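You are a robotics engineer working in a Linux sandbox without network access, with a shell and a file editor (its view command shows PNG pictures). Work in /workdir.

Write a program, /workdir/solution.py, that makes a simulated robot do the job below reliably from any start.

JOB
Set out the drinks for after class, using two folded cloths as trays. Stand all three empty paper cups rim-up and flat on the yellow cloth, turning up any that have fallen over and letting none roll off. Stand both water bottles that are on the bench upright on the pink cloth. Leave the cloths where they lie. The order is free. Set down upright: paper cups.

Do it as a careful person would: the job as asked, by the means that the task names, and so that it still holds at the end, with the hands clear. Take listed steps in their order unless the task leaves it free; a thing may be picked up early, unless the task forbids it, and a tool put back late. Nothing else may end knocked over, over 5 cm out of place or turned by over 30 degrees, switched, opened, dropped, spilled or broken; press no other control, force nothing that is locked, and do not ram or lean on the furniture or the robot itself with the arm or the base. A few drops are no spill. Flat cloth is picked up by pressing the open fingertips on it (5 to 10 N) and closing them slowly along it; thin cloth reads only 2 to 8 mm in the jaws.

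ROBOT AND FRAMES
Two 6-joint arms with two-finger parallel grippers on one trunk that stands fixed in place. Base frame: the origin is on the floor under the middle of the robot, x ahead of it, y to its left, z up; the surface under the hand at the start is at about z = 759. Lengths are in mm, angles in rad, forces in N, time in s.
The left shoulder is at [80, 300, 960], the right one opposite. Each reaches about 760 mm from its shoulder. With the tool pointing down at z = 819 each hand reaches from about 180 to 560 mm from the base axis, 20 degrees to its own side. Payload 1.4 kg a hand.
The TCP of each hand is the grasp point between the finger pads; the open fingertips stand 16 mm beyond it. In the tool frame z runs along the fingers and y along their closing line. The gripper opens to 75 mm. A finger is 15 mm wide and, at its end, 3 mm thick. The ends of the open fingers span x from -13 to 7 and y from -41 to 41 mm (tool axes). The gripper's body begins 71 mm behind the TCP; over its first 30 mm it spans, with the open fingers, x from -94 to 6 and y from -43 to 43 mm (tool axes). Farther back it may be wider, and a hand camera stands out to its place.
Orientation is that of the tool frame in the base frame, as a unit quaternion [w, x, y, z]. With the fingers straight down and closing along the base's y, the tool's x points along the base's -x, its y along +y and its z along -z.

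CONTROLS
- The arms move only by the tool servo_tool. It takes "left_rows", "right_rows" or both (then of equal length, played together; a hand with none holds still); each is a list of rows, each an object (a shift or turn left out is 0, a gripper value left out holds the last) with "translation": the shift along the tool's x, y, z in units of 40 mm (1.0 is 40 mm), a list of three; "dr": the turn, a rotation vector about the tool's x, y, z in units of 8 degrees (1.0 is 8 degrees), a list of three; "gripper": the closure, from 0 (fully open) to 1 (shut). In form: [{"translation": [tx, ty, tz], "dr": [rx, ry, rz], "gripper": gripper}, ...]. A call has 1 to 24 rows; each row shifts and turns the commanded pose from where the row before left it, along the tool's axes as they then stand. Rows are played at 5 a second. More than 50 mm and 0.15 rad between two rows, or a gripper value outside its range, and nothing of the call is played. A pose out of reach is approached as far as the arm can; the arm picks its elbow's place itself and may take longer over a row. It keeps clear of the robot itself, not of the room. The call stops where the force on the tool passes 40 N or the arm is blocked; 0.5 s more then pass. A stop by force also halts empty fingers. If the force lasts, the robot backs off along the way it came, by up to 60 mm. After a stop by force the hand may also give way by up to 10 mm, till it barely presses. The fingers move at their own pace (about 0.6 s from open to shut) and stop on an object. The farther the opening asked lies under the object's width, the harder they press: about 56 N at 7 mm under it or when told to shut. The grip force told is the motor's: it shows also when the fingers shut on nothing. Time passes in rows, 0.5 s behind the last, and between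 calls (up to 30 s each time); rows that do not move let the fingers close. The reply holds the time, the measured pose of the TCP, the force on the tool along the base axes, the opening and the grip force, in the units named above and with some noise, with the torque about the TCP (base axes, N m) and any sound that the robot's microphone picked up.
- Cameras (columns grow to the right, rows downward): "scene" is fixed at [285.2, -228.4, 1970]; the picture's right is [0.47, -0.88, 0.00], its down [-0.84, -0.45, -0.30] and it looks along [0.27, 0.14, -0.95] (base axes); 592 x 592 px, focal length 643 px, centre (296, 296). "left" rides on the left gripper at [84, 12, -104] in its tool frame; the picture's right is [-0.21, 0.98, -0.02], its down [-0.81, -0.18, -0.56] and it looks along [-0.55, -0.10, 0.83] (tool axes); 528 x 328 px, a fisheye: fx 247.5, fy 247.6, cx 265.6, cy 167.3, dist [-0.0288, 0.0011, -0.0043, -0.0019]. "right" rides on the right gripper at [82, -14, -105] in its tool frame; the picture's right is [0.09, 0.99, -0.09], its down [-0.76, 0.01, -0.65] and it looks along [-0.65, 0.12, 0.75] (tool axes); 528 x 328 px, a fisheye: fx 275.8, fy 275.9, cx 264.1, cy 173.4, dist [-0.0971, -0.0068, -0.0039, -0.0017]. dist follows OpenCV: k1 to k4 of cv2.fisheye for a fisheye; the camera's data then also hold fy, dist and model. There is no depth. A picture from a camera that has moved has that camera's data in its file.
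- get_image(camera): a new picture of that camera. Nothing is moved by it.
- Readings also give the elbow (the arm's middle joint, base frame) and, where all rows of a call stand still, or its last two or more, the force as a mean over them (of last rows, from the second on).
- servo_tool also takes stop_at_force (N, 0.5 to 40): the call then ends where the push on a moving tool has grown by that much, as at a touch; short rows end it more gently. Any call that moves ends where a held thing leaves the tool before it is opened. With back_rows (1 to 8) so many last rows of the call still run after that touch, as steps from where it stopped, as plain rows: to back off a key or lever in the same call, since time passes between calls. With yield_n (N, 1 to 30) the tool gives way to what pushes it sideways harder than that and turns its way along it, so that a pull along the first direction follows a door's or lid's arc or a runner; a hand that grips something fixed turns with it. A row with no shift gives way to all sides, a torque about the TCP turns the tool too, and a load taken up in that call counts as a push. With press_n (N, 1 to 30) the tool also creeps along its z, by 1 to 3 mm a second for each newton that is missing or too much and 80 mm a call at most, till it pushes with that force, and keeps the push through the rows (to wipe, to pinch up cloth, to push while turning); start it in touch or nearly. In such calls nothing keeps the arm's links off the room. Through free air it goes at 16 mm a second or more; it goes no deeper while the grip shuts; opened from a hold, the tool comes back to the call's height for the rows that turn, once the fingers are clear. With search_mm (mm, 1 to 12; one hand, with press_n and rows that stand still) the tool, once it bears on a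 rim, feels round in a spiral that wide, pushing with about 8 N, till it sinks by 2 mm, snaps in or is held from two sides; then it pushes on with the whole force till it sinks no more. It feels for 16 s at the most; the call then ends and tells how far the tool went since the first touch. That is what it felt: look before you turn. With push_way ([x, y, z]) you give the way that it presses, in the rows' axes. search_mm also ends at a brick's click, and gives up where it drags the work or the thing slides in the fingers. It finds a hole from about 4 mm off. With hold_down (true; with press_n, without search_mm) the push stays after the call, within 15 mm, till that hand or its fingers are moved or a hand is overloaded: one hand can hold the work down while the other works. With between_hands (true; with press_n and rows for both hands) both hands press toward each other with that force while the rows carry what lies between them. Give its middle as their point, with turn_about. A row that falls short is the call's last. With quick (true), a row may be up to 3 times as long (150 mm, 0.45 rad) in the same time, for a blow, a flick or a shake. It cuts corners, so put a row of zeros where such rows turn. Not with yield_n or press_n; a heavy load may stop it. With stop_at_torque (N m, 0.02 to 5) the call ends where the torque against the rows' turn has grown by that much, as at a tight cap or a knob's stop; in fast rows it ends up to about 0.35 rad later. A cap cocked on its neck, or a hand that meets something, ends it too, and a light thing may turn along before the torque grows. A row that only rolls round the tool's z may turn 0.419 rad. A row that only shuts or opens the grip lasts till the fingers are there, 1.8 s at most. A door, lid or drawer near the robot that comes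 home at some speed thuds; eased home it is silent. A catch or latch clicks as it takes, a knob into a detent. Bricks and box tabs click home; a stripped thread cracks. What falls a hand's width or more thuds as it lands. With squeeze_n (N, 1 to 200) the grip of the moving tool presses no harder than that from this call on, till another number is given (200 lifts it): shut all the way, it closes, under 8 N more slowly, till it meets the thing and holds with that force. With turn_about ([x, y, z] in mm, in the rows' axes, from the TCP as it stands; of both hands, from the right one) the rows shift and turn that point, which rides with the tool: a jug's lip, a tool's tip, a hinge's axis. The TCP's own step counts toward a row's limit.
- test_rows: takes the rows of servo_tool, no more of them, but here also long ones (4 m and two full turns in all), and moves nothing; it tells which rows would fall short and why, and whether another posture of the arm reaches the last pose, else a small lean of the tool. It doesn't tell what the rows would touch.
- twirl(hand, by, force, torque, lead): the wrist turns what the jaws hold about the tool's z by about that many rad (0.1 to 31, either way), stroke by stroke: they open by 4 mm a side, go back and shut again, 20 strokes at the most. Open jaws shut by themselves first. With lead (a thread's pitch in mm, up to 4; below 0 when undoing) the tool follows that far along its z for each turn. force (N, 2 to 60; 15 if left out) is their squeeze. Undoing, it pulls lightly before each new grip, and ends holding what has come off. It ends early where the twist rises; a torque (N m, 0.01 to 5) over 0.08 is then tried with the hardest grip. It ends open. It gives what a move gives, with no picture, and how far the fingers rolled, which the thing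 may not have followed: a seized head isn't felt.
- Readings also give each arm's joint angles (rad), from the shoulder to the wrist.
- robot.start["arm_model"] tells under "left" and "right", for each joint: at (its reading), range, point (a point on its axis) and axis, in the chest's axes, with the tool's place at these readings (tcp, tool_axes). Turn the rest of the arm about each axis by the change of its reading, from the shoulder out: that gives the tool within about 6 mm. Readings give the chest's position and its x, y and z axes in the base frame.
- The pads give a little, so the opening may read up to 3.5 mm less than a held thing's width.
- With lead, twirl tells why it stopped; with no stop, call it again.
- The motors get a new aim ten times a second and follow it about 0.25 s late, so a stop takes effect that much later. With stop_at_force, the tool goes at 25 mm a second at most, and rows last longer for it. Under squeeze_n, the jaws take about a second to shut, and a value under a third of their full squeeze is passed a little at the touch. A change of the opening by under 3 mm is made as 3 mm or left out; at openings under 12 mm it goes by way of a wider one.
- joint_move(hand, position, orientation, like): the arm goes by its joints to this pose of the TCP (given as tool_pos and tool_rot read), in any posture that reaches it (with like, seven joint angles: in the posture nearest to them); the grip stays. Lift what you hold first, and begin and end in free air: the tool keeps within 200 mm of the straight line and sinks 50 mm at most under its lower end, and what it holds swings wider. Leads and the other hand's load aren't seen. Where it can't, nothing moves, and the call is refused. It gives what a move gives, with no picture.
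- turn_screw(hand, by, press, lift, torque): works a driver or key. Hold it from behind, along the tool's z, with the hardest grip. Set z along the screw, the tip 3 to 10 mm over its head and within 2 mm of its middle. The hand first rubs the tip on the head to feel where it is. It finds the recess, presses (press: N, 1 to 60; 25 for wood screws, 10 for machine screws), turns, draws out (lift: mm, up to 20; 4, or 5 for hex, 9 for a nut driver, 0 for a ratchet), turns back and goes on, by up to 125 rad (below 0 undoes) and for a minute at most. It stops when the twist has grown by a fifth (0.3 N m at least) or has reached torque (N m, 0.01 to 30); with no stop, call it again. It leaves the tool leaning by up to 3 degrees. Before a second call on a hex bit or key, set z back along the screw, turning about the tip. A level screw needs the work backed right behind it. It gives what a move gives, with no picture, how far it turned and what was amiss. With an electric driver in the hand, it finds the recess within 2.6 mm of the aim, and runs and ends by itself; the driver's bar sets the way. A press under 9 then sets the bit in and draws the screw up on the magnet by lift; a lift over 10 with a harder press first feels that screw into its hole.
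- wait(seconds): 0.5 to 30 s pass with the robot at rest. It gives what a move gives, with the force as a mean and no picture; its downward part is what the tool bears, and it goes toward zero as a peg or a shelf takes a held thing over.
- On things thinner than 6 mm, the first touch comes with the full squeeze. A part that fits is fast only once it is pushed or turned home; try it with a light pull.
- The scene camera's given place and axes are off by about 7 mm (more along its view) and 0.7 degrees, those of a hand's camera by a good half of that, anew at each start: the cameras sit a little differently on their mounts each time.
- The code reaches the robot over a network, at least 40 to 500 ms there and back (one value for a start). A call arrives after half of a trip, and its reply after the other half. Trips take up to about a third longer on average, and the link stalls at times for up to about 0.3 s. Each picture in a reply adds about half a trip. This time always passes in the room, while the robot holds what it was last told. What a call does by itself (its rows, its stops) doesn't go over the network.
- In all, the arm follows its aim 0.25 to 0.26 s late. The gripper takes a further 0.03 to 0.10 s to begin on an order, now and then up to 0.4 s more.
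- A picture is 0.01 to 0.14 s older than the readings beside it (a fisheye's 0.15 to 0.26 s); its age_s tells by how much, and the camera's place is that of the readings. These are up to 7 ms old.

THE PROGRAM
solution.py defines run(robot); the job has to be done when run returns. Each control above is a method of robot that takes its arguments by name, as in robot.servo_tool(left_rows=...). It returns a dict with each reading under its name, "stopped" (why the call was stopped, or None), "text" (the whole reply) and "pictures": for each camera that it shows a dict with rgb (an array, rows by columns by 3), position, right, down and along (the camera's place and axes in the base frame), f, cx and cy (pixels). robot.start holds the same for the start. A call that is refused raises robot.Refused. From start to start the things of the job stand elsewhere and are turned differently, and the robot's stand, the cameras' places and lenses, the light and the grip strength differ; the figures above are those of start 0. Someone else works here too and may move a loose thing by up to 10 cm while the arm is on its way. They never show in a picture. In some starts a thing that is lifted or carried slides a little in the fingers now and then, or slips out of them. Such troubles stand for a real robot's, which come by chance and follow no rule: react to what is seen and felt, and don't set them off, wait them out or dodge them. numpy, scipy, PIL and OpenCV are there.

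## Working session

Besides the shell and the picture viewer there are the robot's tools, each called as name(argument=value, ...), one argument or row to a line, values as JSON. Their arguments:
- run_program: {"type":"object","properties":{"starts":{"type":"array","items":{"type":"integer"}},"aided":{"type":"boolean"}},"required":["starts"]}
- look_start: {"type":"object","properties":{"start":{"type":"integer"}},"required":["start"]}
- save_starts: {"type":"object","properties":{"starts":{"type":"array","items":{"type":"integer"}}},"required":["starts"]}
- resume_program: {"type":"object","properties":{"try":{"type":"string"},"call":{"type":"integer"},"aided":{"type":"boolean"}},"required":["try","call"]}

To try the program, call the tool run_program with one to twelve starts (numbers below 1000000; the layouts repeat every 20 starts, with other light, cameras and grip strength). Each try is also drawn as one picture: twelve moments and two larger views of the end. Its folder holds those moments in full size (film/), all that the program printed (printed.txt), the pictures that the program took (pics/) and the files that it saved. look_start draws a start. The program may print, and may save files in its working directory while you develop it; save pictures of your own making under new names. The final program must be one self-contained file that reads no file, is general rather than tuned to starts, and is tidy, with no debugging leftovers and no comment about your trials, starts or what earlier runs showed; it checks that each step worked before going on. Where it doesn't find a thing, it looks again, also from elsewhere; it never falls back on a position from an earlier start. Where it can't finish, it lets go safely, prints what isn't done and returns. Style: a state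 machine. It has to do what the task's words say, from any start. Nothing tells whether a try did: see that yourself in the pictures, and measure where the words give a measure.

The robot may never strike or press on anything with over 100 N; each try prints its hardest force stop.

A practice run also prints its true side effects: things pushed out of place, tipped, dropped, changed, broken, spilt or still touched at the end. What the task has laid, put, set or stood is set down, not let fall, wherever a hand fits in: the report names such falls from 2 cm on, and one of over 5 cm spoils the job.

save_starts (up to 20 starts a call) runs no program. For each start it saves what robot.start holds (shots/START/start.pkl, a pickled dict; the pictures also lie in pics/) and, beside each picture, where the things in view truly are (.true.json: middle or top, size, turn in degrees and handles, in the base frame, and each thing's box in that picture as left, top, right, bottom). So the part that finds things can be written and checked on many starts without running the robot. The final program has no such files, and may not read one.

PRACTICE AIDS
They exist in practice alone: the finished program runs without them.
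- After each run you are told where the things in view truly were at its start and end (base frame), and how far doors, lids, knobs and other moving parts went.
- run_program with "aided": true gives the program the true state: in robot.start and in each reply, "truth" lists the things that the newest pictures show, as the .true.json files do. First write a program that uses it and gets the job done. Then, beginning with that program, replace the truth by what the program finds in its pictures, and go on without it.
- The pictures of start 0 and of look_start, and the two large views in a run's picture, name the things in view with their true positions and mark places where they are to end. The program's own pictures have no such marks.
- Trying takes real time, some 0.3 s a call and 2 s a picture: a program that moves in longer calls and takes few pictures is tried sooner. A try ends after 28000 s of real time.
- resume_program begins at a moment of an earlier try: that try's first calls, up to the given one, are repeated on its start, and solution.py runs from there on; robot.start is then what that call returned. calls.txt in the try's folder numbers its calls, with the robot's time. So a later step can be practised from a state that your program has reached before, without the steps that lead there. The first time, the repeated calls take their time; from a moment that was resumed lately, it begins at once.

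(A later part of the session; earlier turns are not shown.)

```bash
cd /workdir && cat src/30_view.py src/40_bench.py; cat dev/tail_job.py; cat dev/sum.py
```

```text
# ----------------------------------------------------------------- pictures

HIDDEN, DARK, WHITE, KRAFT, BLUE, YELLOW, PINK, MOTLEY = range(8)


class View:
    """One picture, with its lens, its place and the arms as they stood."""

    def __init__(self, camera, picture, stances):
        self.camera, self.stances = camera, stances
        self.rgb = np.ascontiguousarray(picture["rgb"], np.uint8)
        self.size = np.array(self.rgb.shape[1::-1])
        self.f = np.array([picture["f"], picture.get("fy", picture["f"])], float)
        self.dist = picture.get("dist")
        self.c = np.array([picture["cx"], picture["cy"]]) - (0.5 if self.dist is None else 0.0)
        self.p = np.array(picture["position"], float)
        self.R = Rotation.from_matrix(
            np.column_stack([picture["right"], picture["down"], picture["along"]])).as_matrix()
        if camera in HANDS:
            p, R = fk(camera, stances[camera].q)
            self.mount = R.T @ (self.p - p), R.T @ self.R
        self.grey = cv2.cvtColor(self.rgb, cv2.COLOR_RGB2GRAY)
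        smooth = cv2.medianBlur(self.rgb, 11).astype(int)
        light, tint = smooth.max(2), np.ptp(smooth, axis=2)
        self.plain = ((light > 12) & (light < 135) & (tint < 45)).astype(np.uint8)

    def bent(self, angle):
        k, t = self.dist, angle * angle
        return angle * (1 + t * (k[0] + t * (k[1] + t * (k[2] + t * k[3]))))

    def project(self, points):
        v = (points - self.p) @ self.R
        if self.dist is None:
            return v[..., :2] / np.maximum(v[..., 2:], 1.0) * self.f + self.c
        r = np.maximum(np.hypot(v[..., 0], v[..., 1]), 1e-9)
        angle = np.arctan2(r, v[..., 2])
        out = self.bent(np.minimum(angle, 1.25)) + 3 * np.maximum(angle - 1.25, 0)
        return v[..., :2] * (out / r)[..., None] * self.f + self.c

    def rays(self, uv):
        m = (uv - self.c) / self.f
        if self.dist is None:
            return unit(np.concatenate([m, np.ones_like(m[..., :1])], -1)) @ self.R.T
        table = np.linspace(0, 1.25, 400)
        angle = np.interp(norm(m), self.bent(table), table)[..., None]
        return np.concatenate([unit(m) * np.sin(angle), np.cos(angle)], -1) @ self.R.T

    def on_level(self, uv, z):
        """Where the rays through these pixels come down to height z."""
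        d = self.rays(uv)
        return self.p + d * ((z - self.p[2]) / np.minimum(d[..., 2:], -1e-3))

    def disc(self, mask, centre, radius):
        """Paint what a ball covers."""
        sight = centre - self.p
        if norm(sight) > 1.1 * radius and unit(sight) @ self.R[:, 2] > 0.1:
            rim = ring(12) @ frame_along(unit(sight)).T * radius / np.sqrt(
                1 - (radius / norm(sight)) ** 2)
            self.hull(mask, centre + rim)

    def hull(self, mask, points, value=1):
        corners = np.clip(self.project(points), -2000, 2000) * 8
        cv2.fillConvexPoly(mask, cv2.convexHull(corners.astype(np.int32)), value, shift=3)

    def hide_robot(self, models):
        """Mark as clear the pixels that show neither the arms nor the lens's black corners."""
        mask = np.zeros(self.grey.shape, np.uint8)
        for hand, stance in self.stances.items():
            model = models[hand]
            places, R = model.links(stance.q, stance.load, stance.play)
            p = places[-1]
            if hand == self.camera:
                p, R = self.tool(model)
                for y in (-48, -24, 0, 24):
                    palm = itertools.product((-90, -40, 6), (y, y + 24), (-68, -100))
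                    self.hull(mask, p + np.array(list(palm)) @ R.T)
            else:
                for ball in hand_balls(model.mount[0]):
                    self.disc(mask, p + R @ ball[:3], ball[3] + 6)
            for centre, radius in zip(*arm_balls(places)):
                self.disc(mask, centre, radius + 8)
            for t in np.linspace(0, 1, 6):
                self.disc(mask, places[0] + t * (places[1] - places[0]), 55)
            for side in (-1, 1):
                sections = finger_sections(stance.width, side)
                for pair in zip(sections, sections[1:]):
                    self.hull(mask, p + np.vstack(pair) @ R.T)
        if self.dist is not None:
            dark = (cv2.blur(self.grey, (3, 3)) < 10).astype(np.uint8)
            mask |= cv2.morphologyEx(dark, cv2.MORPH_OPEN, np.ones((5, 5), np.uint8))
        self.clear = 1 - cv2.dilate(mask, np.ones((5, 5), np.uint8))

    def bench_colour(self, z):
        """The middling colour of the plain pixels that lie where the bench should be."""
        x, y = np.meshgrid(np.arange(300, 900, 12.0), np.arange(-600, 600, 12.0))
        uv = self.project(np.dstack([x, y, np.full(x.shape, z)]))
        plain = self.at(self.plain & self.clear, uv) > 0
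        return np.median(self.at(self.rgb, uv)[plain], axis=0) if plain.sum() > 50 else None

    def classify(self, grey, z):
        """Name each pixel's colour, given what the grey bench looks like to this camera."""
        own = self.bench_colour(z)
        gain = 1.0 if own is None else np.clip(own.sum() / grey.sum(), 0.6, 1.3)
        smooth = cv2.GaussianBlur(self.rgb.astype(np.float32), (0, 0), 0.8)
        r, g, b = np.moveaxis(np.log((smooth + 3) / (gain * grey + 3)), 2, 0)
        red, green, warm, light = r - g, g - b, r - b, (r + g + b) / 3
        self.tone = (np.dstack([0.6 + 0 * warm, warm - 0.12, red - green])
                     * np.exp(light)[..., None]).astype(np.float32)
        self.colours = np.select(
            [self.clear == 0,
             (green > 0.36) & (red < 0.42 * green) & (red > -0.05) & (light > -0.3),
             (red > 0.18) & (red < 0.52) & (np.abs(green + 0.07) < 0.15) & (light > 0),
             (warm > 0.3) & (red > 0.42 * green) & (red < 1.5 * green + 0.05) & (light > -0.7),
             (red < -0.1) & (green < -0.17) & (light > -0.4),
             (np.abs(red - green) > 0.25) | (warm > 0.3),
             light > np.interp(warm, [0.03, 0.1], [0.55, 0.12])],
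            [HIDDEN, YELLOW, PINK, KRAFT, BLUE, MOTLEY, WHITE], DARK).astype(np.uint8)

    def at(self, image, uv):
        """The nearest pixels of an image of this view; zero beyond its borders."""
        u, v = np.moveaxis(np.rint(uv).astype(int), -1, 0)
        inside = (u >= 0) & (v >= 0) & (u < self.size[0]) & (v < self.size[1])
        values = image[v * inside, u * inside]
        values[~inside] = 0
        return values

    def tool(self, model):
        """The pose of the tool that carries this camera."""
        p, R = model.true_mount()
        return self.p - self.R @ R.T @ p, self.R @ R.T

    def move(self, twist):
        self.p, self.R = self.p + twist[:3], rot_exp(twist[3:]) @ self.R
# ------------------------------------------------------------------- bench

class Bench:
    """The bench top as a map of its speckles, on which pictures are located."""

    CORNER, CELL, SHAPE = np.array([200.0, -756.0]), 1.5, (1008, 536)
    PATCH = 20                                           # half a patch, in cells
    JITTER = np.array([0.35] * 3 + [0.07 * DEG] * 3)     # what no arm model explains

    def __init__(self, models, z):
        self.models, self.z = models, z
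        self.speckles = self.known = self.agreed = None

    def from_above(self, view):
        """The speckles of a picture laid on the map, and where they are sharp."""
        rows, columns = (np.arange(n // 8) * 8 + 3.5 for n in self.SHAPE)
        xy = self.CORNER + self.CELL * np.stack(np.meshgrid(columns, rows), -1)
        points = np.dstack([xy, np.full(xy.shape[:2], self.z)])
        coarse = norm(points - view.p) ** 2 / (view.f[0] * max(view.p[2] - self.z, 1))
        maps = cv2.resize(np.dstack([view.project(points), coarse]).astype(np.float32),
                          self.SHAPE[::-1])
        grey = cv2.remap(view.grey, maps[..., :2], None, cv2.INTER_LINEAR)
        valid = cv2.remap(view.plain & view.clear, maps[..., :2], None, cv2.INTER_NEAREST)
        valid[maps[..., 2] > (4.0 if view.camera in HANDS else 9.0)] = 0
        valid = cv2.erode(valid, np.ones((7, 7), np.uint8))
        ground = cv2.medianBlur(grey, 15).astype(np.float32)
        speckles = np.clip((grey - ground) / (ground + 20), -0.1, 0.8)
        _, blob, stats, _ = cv2.connectedComponentsWithStats((speckles > 0.35).astype(np.uint8))
        too_long = stats[:, 2:4].max(1) > 13
        too_long[0] = False
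        valid[cv2.dilate(too_long[blob].astype(np.uint8), np.ones((13, 13), np.uint8)) > 0] = 0
        return cv2.GaussianBlur(speckles * valid, (0, 0), 0.9), valid

    def match(self, first, second, reach, most=70):
        """Places of patches on one map, and where they are found on another."""
        (a, a_valid), (b, b_valid), w = first, second, self.PATCH
        step = np.s_[w + reach:-w - reach - 1:16]
        both = cv2.blur((a_valid & b_valid) * np.uint8(255), (2 * w, 2 * w))[step, step]
        spots = np.argwhere(both > 190) * 16 + w + reach
        found = []
        for y, x in spots[np.random.RandomState(0).permutation(len(spots))[:most]]:
            patch = a[y - w:y + w + 1, x - w:x + w + 1]
            if patch.std() < 0.012:
                continue
            m = w + reach
            fit = cv2.matchTemplate(b[y - m:y + m + 1, x - m:x + m + 1], patch,
                                    cv2.TM_CCOEFF_NORMED)
            _, best, _, (i, j) = cv2.minMaxLoc(fit)
            if best > 0.45 and 0 < i < 2 * reach and 0 < j < 2 * reach:
                found.append([x, y, x + i - reach + vertex(*fit[j, i - 1:i + 2]),
                              y + j - reach + vertex(*fit[j - 1:j + 2, i])])
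        found = np.reshape(found, (-1, 2, 2)) * self.CELL + self.CORNER
        if len(found) >= 8 and reach > 4:
            _, agree = cv2.findHomography(found[:, 0], found[:, 1], cv2.RANSAC, 2.5)
            found = found[agree[:, 0] > 0]
        found = np.concatenate([found, np.full((len(found), 2, 1), self.z)], -1)
        return (found[:, 0], found[:, 1]) if len(found) >= 8 else None

    def footprints(self, view, uv):
        """Where pixels lie on the bench, and how that changes as the camera shifts and turns."""
        at = view.on_level(uv, self.z)
        ray = at - view.p
        slide = np.eye(3)[:2] - (ray[:, :2] / ray[:, 2:])[:, :, None] * UP
        return at[:, :2], np.concatenate([slide, np.cross(ray[:, None], slide)], -1)

    def calibrate(self, views):
        """Find the arms' errors and the bench's height from overlapping pictures."""
        jitter, guess = np.zeros((len(views), 6)), self.z
        self.place(views, jitter)
        for reach, partners, most in ((36, 4, 90), (12, 5, 60), (3, 9, 60)):
            ties = self.ties(views, reach, partners, most)
            misses = self.adjust(views, ties, jitter, guess, reach * self.CELL / 3)
            log('bundle', reach, len(pairs), len(ties), np.percentile(misses, [50, 90, 100]), self.z)  #DEV
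        tied = {k for tie, miss in zip(ties, misses) if miss < 1.0 for k in tie[:2]}
        self.draw([views[k] for k in sorted(tied)])
        self.jit = jitter  #DEV
        return len(tied) / len(views)

    def ties(self, views, reach, partners, most):
        """Pairs of pictures, with the pixels at which both show the same speckles."""
        for view in views:
            view.hide_robot(self.models)
        maps = [self.from_above(view) for view in views]
        cover = np.array([valid[::8, ::8].ravel() for _, valid in maps], np.float32)
        overlap = cover @ cover.T
        np.fill_diagonal(overlap, 0)
        pairs = set()
        for i, view in enumerate(views):
            order = np.argsort(-overlap[i])
            across = [j for j in order if views[j].camera != view.camera]
            pairs |= {(min(i, j), max(i, j)) for j in [*order[:partners], *across[:1]]}
        found = [(i, j, self.match(maps[i], maps[j], reach, most)) for i, j in sorted(pairs)]
        return [(i, j, views[i].project(at[0]), views[j].project(at[1]))
                for i, j, at in found if at]

    def place(self, views, jitter):
        for view, own in zip(views, jitter):
            view.p, view.R = self.models[view.camera].camera(view.stances[view.camera], view.mount)
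            view.move(own * self.JITTER)

    def adjust(self, views, ties, jitter, guess, slack):
        """Gauss-Newton over both arms' errors, each picture's jitter and the height."""
        n, m = len(ArmModel.SPREAD), 6 * len(views)
        block = {"left": np.s_[:n], "right": np.s_[n:2 * n]}
        usual, trust, misses = np.zeros(2 * n + m + 1), np.eye(2 * n + m + 1), []
        for hand, model in self.models.items():
            usual[block[hand]], trust[block[hand], block[hand]] = model.belief
        for scale in np.geomspace(slack, 0.8, 7):
            slopes = np.zeros((m, 2 * n + m + 1))
            slopes[:, 2 * n:-1] = np.diag(np.tile(self.JITTER, len(views)))
            slopes[2::6, -1] = -15.0
            for k, view in enumerate(views):
                slopes[6 * k:6 * k + 6, block[view.camera]] = self.models[
                    view.camera].camera_slopes(view.stances[view.camera], view.mount)
            H, g, misses = np.zeros((m, m)), np.zeros(m), []
            for i, j, uv_i, uv_j in ties:
                (a, A), (b, B) = self.footprints(views[i], uv_i), self.footprints(views[j], uv_j)
                misses.append(np.median(norm(a - b)))
                weight = 1 / (1 + (norm(a - b) / scale) ** 2)
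                J = (np.concatenate([A, -B], -1) * weight[:, None, None]).reshape(-1, 12)
                both = np.r_[6 * i:6 * i + 6, 6 * j:6 * j + 6]
                H[np.ix_(both, both)] += J.T @ J
                g[both] += J.T @ ((a - b) * weight[:, None]).ravel()
            state = np.r_[self.models["left"].state, self.models["right"].state,
                          jitter.ravel(), (self.z - guess) / 15]
            state -= np.linalg.solve(slopes.T @ H @ slopes + trust,
                                     slopes.T @ g + trust @ (state - usual))
            for hand, model in self.models.items():
                seen = slopes[:, block[hand]] / np.tile(self.JITTER, len(views))[:, None]
                model.state = state[block[hand]]
                model.doubt = np.linalg.inv(model.belief[1] + seen.T @ seen)
            jitter[:], self.z = state[2 * n:-1].reshape(-1, 6), guess + 15 * state[-1]
            self.place(views, jitter)
        return misses

    def locate(self, view):
        """Place a new picture on the map, and learn from it about the arm. True if it fits."""
        model = self.models.get(view.camera)
        if model:
            stance = view.stances[view.camera]
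            view.p, view.R = model.camera(stance, view.mount)
            slopes = model.camera_slopes(stance, view.mount)
            model.doubt[:6, :6] += np.diag((0.05 * DEG / model.SPREAD[:6]) ** 2)
            doubt = slopes @ model.doubt @ slopes.T + np.diag(self.JITTER ** 2)
        else:
            doubt = np.diag([10.0] * 3 + [DEG] * 3) ** 2
        view.hide_robot(self.models)
        expected, twist = (view.p, view.R), np.zeros(6)
        for reach in (16 if model else 36, 4):
            found = self.match(self.from_above(view), (self.speckles, self.known), reach, 120)
            if not found:
                view.p, view.R = expected
                return False
            uv = view.project(found[0])
            for scale in np.geomspace(reach, 0.7, 6):
                at, A = self.footprints(view, uv)
                miss = at - found[1][:, :2]
                weight = 1 / (1 + (norm(miss) / scale) ** 2) / 0.5
                J = (A * weight[:, None, None]).reshape(-1, 6)
                twist -= np.linalg.solve(doubt @ J.T @ J + np.eye(6),
                                         doubt @ J.T @ (miss * weight[:, None]).ravel() + twist)
                view.p, view.R = expected
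                view.move(twist)
        log('   locate', view.camera, len(uv), np.median(norm(miss)), twist[:3], twist[3:] / DEG)  #DEV
        if np.median(norm(miss)) > 1.2:
            view.p, view.R = expected
            return False
        if model:
            cross = model.doubt @ slopes.T
            model.state = model.state + cross @ np.linalg.solve(doubt, twist)
            model.doubt -= cross @ np.linalg.solve(doubt + np.linalg.inv(J.T @ J), cross.T)
        return True

    def draw(self, views):
        total, squares, count = np.zeros((3, *self.SHAPE), np.float32)
        for view in views:
            speckles, valid = self.from_above(view)
            total += speckles
            squares += speckles ** 2
            count += valid
        self.speckles, self.known = total / np.maximum(count, 1), (count > 1).astype(np.uint8)
        shared, own = (cv2.blur(sums, (21, 21)) for sums in (total ** 2 - squares,
                                                             squares * np.maximum(count - 1, 1)))
        self.agreed = cv2.morphologyEx((shared > 0.45 * own + 1e-6).astype(np.uint8), cv2.MORPH_CLOSE,
                                       np.ones((25, 25), np.uint8))

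    def proven(self, points):
        """Whether pictures agree on the speckles there, so that it is truly the bench top."""
        cells = (points[..., :2] - self.CORNER) / self.CELL
        return ndimage.map_coordinates(ndimage.binary_fill_holes(self.agreed), np.moveaxis(cells, -1, 0)[::-1], order=0) > 0


def vertex(before, peak, after):
    """Offset of the top of a parabola through three samples."""
    return 0.5 * (before - after) / np.minimum(before - 2 * peak + after, -1e-9)
def run(robot):
    import traceback
    DEVLOG['f']=open('log.txt','w'); DEVLOG.update(OPTS); t0=_time.time(); c0=_time.process_time()
    job=Job(Spy(robot))
    try: job.run()
    except SystemExit: pass
    except Exception: traceback.print_exc(); log(traceback.format_exc())
    print('transfers',job.transfers,'surveys',job.surveys,'stops',job.stops,'real %.0f cpu %.0f'%(_time.time()-t0,_time.process_time()-c0),'MB',__import__('resource').getrusage(0).ru_maxrss>>10)
    out=dict(pics=DEVLOG['pics'],rec=DEVLOG['rec'],room=job.room,bench=job.eyes.bench,things=job.things,greys=job.eyes.greys,lead={h:a.lead for h,a in job.arms.items()})
    import gzip
    pickle.dump(plain(out),gzip.open('job.pkl.gz','wb',compresslevel=1))
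import sys,glob,re
import numpy as np
for d in sorted(sum([glob.glob('/workdir/runs/'+a) for a in sys.argv[1:]],[]),key=lambda s:(s.split('_')[0],int(s.split('start')[1]))):
    print('##',d.split('/')[-1]); st=''; L=open(d+'/log.txt').read().split('\n'); hot=False
    for i,l in enumerate(L):
        l=re.sub(r' +',' ',l).replace('[ ','[')
        if 'reply: None' in l and ('head pan' in l or 'stops so' in l) or 'NOT LOC' in l: continue
        if '== ' in l:
            st=l.split('== ')[1]
            if st in('survey','recover','retire') : print(l)
        elif 'TRANSFER' in l: print(re.sub(r'(\d\d+)\.\d+',r'\1',l).split(' z in')[0].replace('TRANSFER','T').replace('[0. 0. 1.]','up'))
        elif '   again' in l or ' again ' in l:
            v=np.array(re.search(r'again \w+ \[(.*?)\]',l)[1].split(),float); r=l.split(']')[2].split(); sh=float(r[-3]); 
            hot=np.linalg.norm(v)>7 or float(r[0])>6 or sh<.45
            if hot: print(l.replace('again',st),end=' ')
            if hot and not any(k in L[i+1] for k in('vs truth','look')): print()
        elif 'vs truth' in l:
            v=np.array(re.search(r'truth \[(.*?)\]',l)[1].split(),float)
            if hot or np.linalg.norm(v)>5: print(st,'ERR',v.round(),'tilt',l.split('tilt ')[1].split()[0],end=' '); hot=True
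        elif 'look ' in l:
            if hot: print(l.split(']')[1])
            hot=False
        elif any(k in l for k in('reply','NOT','CLOTH','Trace','Error','cost inf','refused','NOTE')): print(l[:170])
```

```bash
cd /workdir && sed -i "s/log('bundle', reach, len(pairs), len(ties)/log('bundle', reach, len(ties)/" src/40_bench.py && cat src/50_things.py src/60_room.py
```

```text
# ------------------------------------------------------------------ things

def evidence(rest, **by_colour):
    """A table of how much each colour speaks for a surface."""
    names = dict(dark=DARK, white=WHITE, kraft=KRAFT, blue=BLUE, motley=MOTLEY)
    table = np.full(8, float(rest))
    table[HIDDEN] = 0.0
    for name, value in by_colour.items():
        table[names[name]] = value
    return table


class Body:
    """A solid of revolution, from the middle of its foot along its axis."""

    def __init__(self, foot, axis, size):
        self.foot, self.axis, self.size = np.array(foot, float), unit(axis), np.array(size, float)
        self.heights, self.radii = self.profile(self.size)
        self.height = self.heights[-1]
        self.middle = self.foot + self.axis * self.height / 2
        self.tilt = angle_between(self.axis, UP)

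    def moved(self, foot, axis):
        return type(self)(foot, axis, self.size)

    def carried(self, p, R):
        return self.moved(p + R @ self.foot, R @ self.axis)

    def plausible(self):
        return np.all(np.abs(self.size - self.SIZE) < 2.2 * np.array(self.SIZE_SPREAD))

    def radius(self, height):
        return np.interp(height, self.heights, self.radii)

    def lowest(self):
        return self.foot[2] + np.min(self.heights * self.axis[2] - self.radii * norm(self.axis[:2]))

    def highest(self):
        return self.foot[2] + np.max(self.heights * self.axis[2] + self.radii * norm(self.axis[:2]))

    def resting(self, xy, axis, z):
        """The same thing with its middle over xy, touching height z."""
        body = self.moved(np.r_[xy, 0] - axis * self.height / 2, axis)
        return body.moved(body.foot + UP * (z - body.lowest()), axis)

    def lying_axes(self, count):
        return ring(count) * np.cos(self.taper) + UP * np.sin(self.taper)

    def cylindrical(self, points):
        offset = points - self.foot
        height = offset @ self.axis
        return height, np.sqrt(np.maximum(np.sum(offset * offset, -1) - height * height, 0))

    def distance(self, points):
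        height, out = self.cylindrical(points)
        side, end = out - self.radius(height), np.maximum(-height, height - self.height)
        return np.where((side > 0) & (end > 0), np.hypot(side, end), np.maximum(side, end))

    def shell(self, levels=5, count=12):
        """Points on rings round the outside."""
        heights = np.linspace(0, self.height, levels)[:, None, None]
        around = ring(count) @ frame_along(self.axis).T
        return (self.foot + heights * self.axis + self.radius(heights) * around).reshape(-1, 3)

    def likeness(self, views, shifts=np.zeros((1, 3))):
        """For each shift: how well the colours fit (up to 1), and how much of it is in sight."""
        around = ring(12) @ frame_along(self.axis).T
        points, normals, tables = [], [], []
        for height, radius, facing, table in self.skin():
            points.append(self.foot + height * self.axis + radius * around)
            normals.append(facing * self.axis + (facing == 0) * around)
            tables += [table] * len(around)
        points, normals, tables = np.vstack(points), np.vstack(normals), np.array(tables)
        points, gained, seen = points + shifts[:, None], 0.0, 0.0
        for view in views:
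            sight = view.p - points
            far = norm(sight)
            weight = (np.clip(3 * np.sum(sight * normals, -1) / far - 0.6, 0, 1)
                      * np.minimum(view.f[0] / far / 0.7, 1))
            colours = view.at(view.colours, view.project(points))
            gained += np.sum(weight * tables[np.arange(len(tables)), colours], -1)
            seen += np.sum(weight * tables.max(1) * (colours != HIDDEN), -1)
        full = 0.3 * tables.max(1).sum()
        return gained / (seen + 1e-6), seen / full

    def outline(self, view):
        """Edges to be seen: mark, direction from the axis, tangent, outward way and kind."""
        marks, sight = self.marks(self.size), view.p - self.foot
        level = sight @ self.axis
        toward = unit(sight - level * self.axis)
        across, far = np.cross(self.axis, toward), max(sight @ toward, 1e-6)
        around = ring(28) @ np.array([toward, across, self.axis])
        edges = []
        for mark, (role, kind) in enumerate(self.ROLES):
            height, radius = marks[mark]
            grazing = (radius + np.tan(self.taper) * (level - height)) / far
            if role == "flank":
                for side in (-1, 1) if abs(grazing) < 0.97 else ():
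                    out = grazing * toward + side * np.sqrt(1 - grazing ** 2) * across
                    edges.append((mark, out, self.axis + np.tan(self.taper) * out, out, kind))
                continue
            way = 1 if role in ("top", "band top") else -1
            if role.startswith("band"):
                shown = around @ toward > grazing + 0.35
            else:
                shown = (around @ toward > grazing) != (way * (level - height) > 0)
            for out, tangent in zip(around[shown], np.cross(self.axis, around[shown])):
                outward = way * self.axis + (0 if role.startswith("band") else out)
                edges.append((mark, out, tangent, outward, kind))
        nothing = [(0, *np.zeros((3, 3)), 0)]
        return [np.array(column) for column in zip(*(edges or nothing))]

    def edge_points(self, marks, outs):
        heights, radii = self.marks(self.size)[marks].T
        outs = unit(outs - np.outer(outs @ self.axis, self.axis))
        return self.foot + heights[:, None] * self.axis + radii[:, None] * outs

    def find_edges(self, view, reach, others):
        """The planes through the camera on which edges are seen, near where they should be."""
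        marks, outs, tangents, outward, kinds = self.outline(view)
        points = self.edge_points(marks, outs)
        uv, scale = view.project(points), view.f[0] / norm(points - view.p)
        along = unit(view.project(points + tangents) - uv)
        normal = along[:, ::-1] * [1, -1]
        normal *= np.sign(np.sum((view.project(points + outward) - uv) * normal, 1))[:, None]
        steps = np.linspace(-1, 1, 25)
        span = np.maximum(reach * scale, 2.5)
        line = uv[:, None] + (span[:, None] * steps)[..., None] * normal[:, None]
        half = (np.maximum(span / 12, 1.2)[:, None] * normal)[:, None]
        change = 0.0
        for aside, side in itertools.product((-2, 0, 2), (-1, 1)):
            spots = line + side * half + (aside * scale[:, None] * along)[:, None]
            change += side / 3 * cv2.remap(view.tone, spots.astype(np.float32), None,
                                           cv2.INTER_LINEAR)
        strength = np.where(kinds[:, None] == 0, norm(change), kinds[:, None] * change[..., 1])
        clear = view.at(view.clear, line) > 0
        rows = np.arange(len(uv))
        best = np.argmax((clear * strength * np.exp(-0.7 * steps ** 2))[:, 1:-1], 1) + 1
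        before, peak, after = (strength[rows, best + k] for k in (-1, 0, 1))
        offset = steps[best] + np.clip(vertex(before, peak, after), -1, 1) / 12
        found = uv + (span * offset)[:, None] * normal
        planes = unit(np.cross(view.rays(found), view.rays(found + along)))
        shown = clear[:, 9:16].all(1) & clear[rows, best - 1] & clear[rows, best + 1]
        ray = points[:, None] + unit(view.p - points)[:, None] * np.arange(10, 290, 18)[:, None]
        for other in others:
            shown &= other.distance(ray).min(1) > 2
        sureness = np.clip(peak / 0.2 - 0.3, 0, 1) * (peak >= 0.9 * np.maximum(before, after))
        columns = marks, outs, planes, planes @ view.p, sureness, np.hypot(0.7, 0.6 / scale)
        return [column[shown] for column in columns]

    def in_sight(self, views, others):
        edges = sum(len(self.find_edges(view, 3.5, others)[0]) for view in views)
        return edges >= 30 and self.likeness(views)[1][0] > 0.25

    def fitted(self, views, others=(), ground=None, resize=False, slack=(20.0, 0.3),
               reaches=(11, 6, 3.5)):
        """The thing moved onto the edges in the views, and the share of its edges that fit."""
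        sideways = frame_along(self.axis)[:, :2]
        spread = np.r_[[slack[0]] * 3, [slack[1]] * 2, self.SIZE_SPREAD if resize else []]

        def varied(x):
            x = x * spread
            axis = unit(self.axis + sideways @ x[3:5])
            return type(self)(self.middle + x[:3] - axis * self.height / 2, axis,
                              self.size + x[5:] if resize else self.size)

        def misses(x):
            body = varied(x)
            return np.r_[(np.sum(body.edge_points(marks, outs) * planes, 1) - levels) / blur,
                         0.0 if ground is None else 4 * (body.lowest() - ground)]

        x = np.zeros(len(spread))
        for reach in reaches:
            found = [varied(x).find_edges(view, reach, others) for view in views]
            marks, outs, planes, levels, sureness, blur = map(np.concatenate, zip(*found))
            if len(marks) < 8:
                return self, 0.0
            start, first = x, misses(x)
            J = np.column_stack([misses(x + step) - first for step in 1e-3 * np.eye(len(x))]) * 1e3
            for scale in np.geomspace(reach, reach / 2.5, 6):
                miss = first + J @ (x - start)
                weight = np.r_[sureness / (1 + (miss[:-1] / scale) ** 2) ** 2, 1] / 8
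                x = x - np.linalg.solve(J.T * weight @ J + np.eye(len(x)), J.T @ (weight * miss) + x)
        return varied(x), float(np.sum(sureness * (np.abs(miss[:-1]) < 1.6)) / (len(marks) + 5))


class Cup(Body):
    """Size: height, radius at the foot and at the mouth, and the sleeve's ends as shares."""

    NAME, CLOTH, COUNT, HEAVY, KEY = "cup", YELLOW, 3, False, 0.5
    FROM_EDGE, APART = (-6.5, 0.0), (2.0, 8.0)       # on the cloth: at least, and better
    MOST_TILT = 4.5 * DEG
    SIZE, SIZE_SPREAD, LIP = (112, 30, 44, 0.2, 0.79), (10, 4, 4, 0.03, 0.03), 1.5
    ROLES = ([("foot", 0), ("top", 0), ("band foot", -1), ("band top", -1)]
             + [("flank", 0)] * 8)

    @property
    def taper(self):
        return np.arctan((self.size[2] - self.size[1]) / self.size[0])

    def profile(self, size):
        return np.array([0, size[0]]), np.array([size[1], size[2] + self.LIP])

    def plausible(self):
        return super().plausible() and 4 * DEG < self.taper < 12 * DEG

    def wall(self, height):
        return self.size[1] + height * np.tan(self.taper)

    def marks(self, size):
        heights = size[0] * np.r_[0, 1, size[3:5], np.linspace(0.08, 0.9, 8)]
        return np.column_stack([heights, self.wall(heights) + self.LIP * (heights == size[0])])

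    def skin(self):
        white, kraft = evidence(-0.6, white=1, dark=-0.4), evidence(-0.8, kraft=1.5, motley=0.3)
        shaded = evidence(-0.6, white=0.5, dark=0, kraft=0, motley=0)
        inside = evidence(-0.6, white=0.5, dark=-0.4)
        bands = (0.1, shaded), (0.3, kraft), (0.69, kraft), (0.9, white)
        return ([(share * self.height, self.wall(share * self.height), 0, table)
                 for share, table in bands]
                + [(self.height, 0.8 * self.size[2], 1, inside), (0, 0.7 * self.size[1], -1, inside)])

    def resting_axes(self):
        return [UP, -UP, *self.lying_axes(24)]

    def key_share(self, views, points):
        sleeve, cup = colour_shares(views, points, [KRAFT, MOTLEY], [KRAFT, MOTLEY, WHITE])
        return 4 * sleeve * cup


class Bottle(Body):
    """Size: height, and the radius of the cap."""

    NAME, CLOTH, COUNT, HEAVY, KEY = "bottle", PINK, 2, True, 0.96
    FROM_EDGE, APART = (10.0, 16.0), (10.0, 24.0)    # near the soft edge, a bottle topples
    MOST_TILT = 6.5 * DEG
    SIZE, SIZE_SPREAD = (216, 15.7), (8, 1)
    ROLES = [("top", 0)] + [("flank", 0)] * 7
    taper = 0.0

    def profile(self, size):
        return (size[0] * np.array([0, 0.625, 0.86, 1]),
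                size[1] * np.array([2.05, 2.05, 1, 1]))

    def marks(self, size):
        heights = size[0] * np.array([1, 0.985, 0.96, 0.935, 0.47, 0.42, 0.37, 0.32])
        return np.column_stack([heights, self.radius(heights)])

    def skin(self):
        cap, label = evidence(-0.8, blue=1, white=-0.2), evidence(-0.3, white=0.6, blue=0.6)
        height, radius = self.size
        return [(height, 0.5 * radius, 1, cap), (0.96 * height, 0.8 * radius, 0, cap),
                (0.41 * height, 1.9 * radius, 0, label),
                (0.97 * height, 2.4 * radius, 1, evidence(0, blue=-1))]

    def resting_axes(self):
        return [UP, *self.lying_axes(48)]

    def key_share(self, views, points):
        return colour_shares(views, points, [BLUE])[0]


def colour_shares(views, points, *groups):
    """For each group of colours, how often the points show one of them."""
    tables = np.array([np.isin(np.arange(8), group) for group in (*groups, range(1, 8))])
    counts = np.zeros((len(tables), *points.shape[:-1]))
    for view in views:
        weight = np.minimum(view.f[0] / norm(points - view.p), 1.0) ** 2
        counts += weight * tables[:, view.at(view.colours, view.project(points))]
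    return counts[:-1] / (counts[-1] + 0.3)


def level_grid(low, high, step, z):
    x, y = np.meshgrid(np.arange(low[0], high[0], step), np.arange(low[1], high[1], step))
    return np.dstack([x, y, np.full(x.shape, float(z))])


WORK_AREA = np.array([220.0, -680.0]), np.array([960.0, 680.0])


def guess_poses(model, views, ground, others, propped):
    """Rough poses at which the colours fit, the best first: (score, thing, shift)."""
    grid = level_grid(*WORK_AREA, 8.0, 0).reshape(-1, 3)
    grid[:, 2] = ground(grid)

    def best_spots(levels, most):
        points = np.vstack([grid + level * UP for level in levels])
        for other in others:
            points = points[other.distance(points) > 12]
        share = model.key_share(views, points)
        return points[np.argsort(-share)[:min(most, np.sum(share > 0.3))]]

    guesses, spots = [], {}
    for axis in sphere(70) if propped else model.resting_axes():
        body = model.resting(np.zeros(2), axis, 0)
        key = body.foot + body.KEY * body.height * axis
        levels = tuple(range(30, 240, 14)) if propped else (round(key[2]),)
        if levels not in spots:
            spots[levels] = best_spots(levels, 500)
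        shifts = spots[levels] - key
        shifts = shifts[shifts[:, 2] > ground(shifts + key) - 10]
        likeness, seen = body.likeness(views, shifts)
        guesses += [(score, body, shift)
                    for score, shift in zip(likeness * seen / (seen + 1), shifts) if score > 0.15]
    return sorted(guesses, key=lambda guess: -guess[0])


def best_fit(rivals, views, others, propped, resize):
    """The merit and the fit of the best of some rough poses, and of that one turned end for end."""
    def judged(rough):
        body, share = rough.fitted(views, others, None if propped else rough.lowest(), resize,
                                   reaches=(14, 9, 6, 3.5))
        return body.plausible() * share * body.likeness(views)[0][0], body, rough

    best = _, body, rough = max(map(judged, rivals), key=lambda fit: fit[0])
    middle = body.middle if propped else np.r_[body.middle[:2], rough.middle[2]]
    axes = ([body.axis, -body.axis] if propped
            else [min(rough.resting_axes(), key=lambda axis: axis @ body.axis)])
    turned = [rough.moved(middle - axis * rough.height / 2, axis) for axis in axes]
    return max([best, *map(judged, turned)], key=lambda fit: fit[0])[:2]


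def find_bodies(model, views, ground, others, resize=False):
    """The things like `model` that the views show besides the others, the surest first.

    `ground` gives the height of what a thing would rest on at a place."""
    found, missing = [], model.COUNT - sum(type(other) is type(model) for other in others)
    for propped in (False, True):
        if len(found) == missing:
            break
        if found:
            model, resize = found[0], False
        guesses = guess_poses(model, views, ground, found + others, propped)
        for _ in range(model.COUNT + 4):
            if not guesses or len(found) == missing:
                break
            spot, rivals = guesses[0][1].middle + guesses[0][2], []
            for _, body, shift in guesses:
                if (len(rivals) < 4 and norm(body.middle + shift - spot) < 25
                        and all(body.axis @ rival.axis < 0.8 for rival in rivals)):
                    rivals.append(body.moved(body.foot + shift, body.axis))
            merit, body = best_fit(rivals, views, found + others, propped, resize)
            log('   guess', body.NAME, propped, guesses[0][0], merit, body.middle, body.tilt / DEG, body.size)  #DEV
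            if merit > 0.2 and all(other.distance(body.middle) > 10 for other in found + others):
                found.append(body)
            guesses = [(score, rough, shift) for score, rough, shift in guesses
                       if norm(rough.middle + shift - spot) > 25
                       and all(other.distance(rough.middle + shift) > 20 for other in found)]
    return found
# ------------------------------------------------------------ surroundings

class Cloth:
    """A folded cloth: the height of its top, and how far inside its outline a place lies."""

    CELL, HALF = 1.5, 150.0

    def __init__(self, colour, views, around, bench_z):
        self.colour = colour
        self.z = self.top(views, around, bench_z)
        points = level_grid(around - self.HALF, around + self.HALF, self.CELL, self.z)
        cloth, bench = colour_shares(views, points, [colour], [DARK])
        _, blob, stats, _ = cv2.connectedComponentsWithStats(
            ((cloth > 2.5 * bench) & (cloth > 0.15)).astype(np.uint8))
        stats[0] = 0
        inside = ndimage.binary_fill_holes(blob == np.argmax(stats[:, 4]))
        self.inset_map = self.CELL * (ndimage.distance_transform_edt(inside)
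                                      - ndimage.distance_transform_edt(~inside))
        self.middle, self.angle = points[inside].mean(0)[:2], 0.0
        self.corner = around - self.HALF - self.middle

    @classmethod
    def find(cls, colour, views, bench_z):
        points = level_grid(*WORK_AREA, 8.0, bench_z + 10)
        share = ndimage.uniform_filter(colour_shares(views, points, [colour])[0], 19)
        if share.max() < 0.3:
            return None
        return cls(colour, views, points.reshape(-1, 3)[np.argmax(share), :2], bench_z)

    def top(self, views, around, bench_z):
        """The height at which the views agree best on the cloth's pattern."""
        levels, agreement = bench_z + np.arange(2, 34, 1.5), []
        for z in levels:
            points, patterns = level_grid(around - 45, around + 45, self.CELL, z), []
            for view in views:
                uv = view.project(points).astype(np.float32)
                shown = cv2.erode((view.at(view.colours, uv) == self.colour).astype(np.uint8),
                                  np.ones((9, 9), np.uint8))
                grey = cv2.remap(view.grey, uv, None, cv2.INTER_LINEAR).astype(np.float32) + 1
                patterns.append(shown * (cv2.GaussianBlur(grey, (0, 0), 1)
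                                         / cv2.GaussianBlur(grey, (0, 0), 3) - 1))
            agreement.append(np.sum(np.sum(patterns, 0) ** 2) - np.sum(np.square(patterns)))
        best = np.argmax(agreement[1:-1]) + 1
        return levels[best] + 1.5 * np.clip(vertex(*agreement[best - 1:best + 2]), -1, 1)

    def inset(self, points):
        own = (np.atleast_2d(points)[..., :2] - self.middle) @ turn(2, self.angle)[:2, :2]
        cells = np.moveaxis((own - self.corner) / self.CELL, -1, 0)
        return ndimage.map_coordinates(self.inset_map, cells[::-1], order=1, mode="nearest")

    def followed(self, views):
        """The cloth where the views show it now: itself, unless it has been moved."""
        step, half, reach = 3.0, 120, 111
        views = [view for view in views if unit(view.p - np.r_[self.middle, self.z])[2] > 0.5]
        points = level_grid(self.middle - half - reach, self.middle + half + reach, step, self.z)
        cloth, bench = colour_shares(views, points, [self.colour], [DARK])
        if np.sum((cloth > 0.3) & (self.inset(points) < -14)) * step ** 2 < 1200:
            return self
        shown = (cloth - 0.4 * bench).astype(np.float32)
        near = level_grid(self.middle - half, self.middle + half, step, self.z)
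        best, most = self, shown[self.inset(points) > 0].sum() + 700 / step ** 2
        for angle in np.arange(-90, 90, 3) * DEG:
            other = copy.copy(self)
            other.angle += angle
            fit = cv2.matchTemplate(shown, (other.inset(near) > 0).astype(np.float32), cv2.TM_CCORR)
            _, score, _, cell = cv2.minMaxLoc(fit)
            if score > most:
                other.middle = self.middle + step * np.array(cell) - reach
                best, most = other, score
        if best is not self: log('   CLOTH MOVED', self.colour, best.middle - self.middle, (best.angle - self.angle) / DEG)  #DEV
        return best


class Clutter:
    """All else on the bench: the space that no picture shows to be empty."""

    LOW, HIGH, CELL, TALLEST = np.array([100.0, -820.0]), np.array([1060.0, 820.0]), 10.0, 200.0
    SURVEYED, OVERHANG = 690.0, 40.0

    def __init__(self, views, bench, cloths, things):
        self.z = bench.z
        floor = level_grid(self.LOW, self.HIGH, self.CELL, bench.z)
        points = np.array([floor + h * UP for h in np.arange(0, self.TALLEST, self.CELL)])
        fine = level_grid(self.LOW, self.HIGH, self.CELL / 4, bench.z + 6)
        solid, empty, littered, bare = 0, 0, 0, 0
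        for view in views:
            known = np.zeros(view.grey.shape, np.uint8)
            for thing in things:
                view.hull(known, thing.shell(6, 16))
            unknown = (cv2.dilate(known, np.ones((7, 7), np.uint8)) == 0) & (view.clear > 0)
            other = ~np.isin(view.colours, [HIDDEN, DARK, YELLOW, PINK])
            uv = view.project(points)
            solid += view.at(other & unknown, uv).astype(np.int8)
            empty += view.at(~other & unknown, uv).astype(np.int8)
            _, blob, stats, _ = cv2.connectedComponentsWithStats(other.astype(np.uint8))
            litter = other & (stats[:, 2:4].max(1) > 9)[blob]
            litter = cv2.dilate(litter.astype(np.uint8), np.ones((7, 7), np.uint8)) > 0
            uv, sharp = view.project(fine), norm(fine - view.p) < 2.6 * view.f[0]
            littered += sharp * view.at(litter & unknown, uv).astype(int)
            bare += sharp * view.at(~litter & unknown & (view.colours == DARK), uv).astype(int)
        taken = (solid >= 3) & (empty <= 0.15 * solid)
        footprint = ndimage.binary_opening(taken[1] & taken[2] | taken[3] & taken[4])
        taken[4:] &= ndimage.distance_transform_edt(~footprint) * self.CELL <= self.OVERHANG
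        parts, _ = ndimage.label(taken, np.ones((3, 3, 3)))
        taken &= np.isin(parts, parts[:3][taken[:3]])
        taken[:2] = False
        taken |= np.abs(points[..., 1]) > self.SURVEYED
        self.taken = taken  #DEV
        self.gaps = self.CELL * (ndimage.distance_transform_edt(
            np.pad(~taken, [(0, 8), (0, 0), (0, 0)], constant_values=True)) - 0.5)
        free = ~ndimage.binary_opening(littered > 0.6 * bare, np.ones((3, 3))) & bench.proven(fine)
        for cloth in cloths:
            free &= cloth.inset(fine) < -5
        self.bare = self.CELL / 4 * ndimage.distance_transform_edt(free)

    def distance(self, points):
        cells = (points - np.r_[self.LOW, self.z]) / self.CELL
        return ndimage.map_coordinates(self.gaps, np.moveaxis(cells, -1, 0)[::-1], order=1,
                                       mode="nearest")

    def bare_around(self, points):
        """How far the bench is bare round these places."""
        cells = (points[..., :2] - self.LOW) / (self.CELL / 4)
        return ndimage.map_coordinates(self.bare, np.moveaxis(cells, -1, 0)[::-1], order=1)


class Room:
    """What stays put, and how near an arm comes to it and to the loose things."""

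    def __init__(self, models, z, cloths):
        self.models, self.z, self.cloths, self.clutter = models, z, cloths, None

    def ground(self, points):
        """The height of what lies under these places."""
        heights = np.full(len(points), self.z)
        for cloth in self.cloths.values():
            heights[cloth.inset(points) > 0] = cloth.z
        return heights

    def balls(self, hand, q, width):
        """Balls round the arm at true joint angles, least margins included; the arm's come last."""
        places, axes = links(hand, q)
        fingers = [[x, side * (width + thick) / 2, z, thick / 2 + 3]
                   for z, edge, thick in FINGER[:-1] for side in (-1, 1)
                   for x in np.linspace(FINGER_EDGE - thick / 3, edge + thick / 3, 2 + int(-edge / 19))]
        tool = np.vstack([fingers, hand_balls(self.models[hand].mount[0]) + [0, 0, 0, 5]])
        centres, radii = arm_balls(places)
        return (np.concatenate([places[-1][..., None, :] + tool[:, :3] @ transposed(axes[-1]),
                                centres], -2), np.r_[tool[:, 3], radii + 8])

    def distance(self, hand, points):
        """From the clutter, the cloths, the trunk and the other arm at its rest."""
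        x, y, z = np.moveaxis(points, -1, 0)
        gaps = [self.clutter.distance(points), np.maximum(x - 190, SIDE[hand] * y - 100),
                np.maximum(x - 400, SIDE[hand] * y + 220)]
        for cloth in self.cloths.values():
            gaps.append(np.maximum(z - cloth.z, -cloth.inset(points)))
        return np.min(gaps, 0)
```

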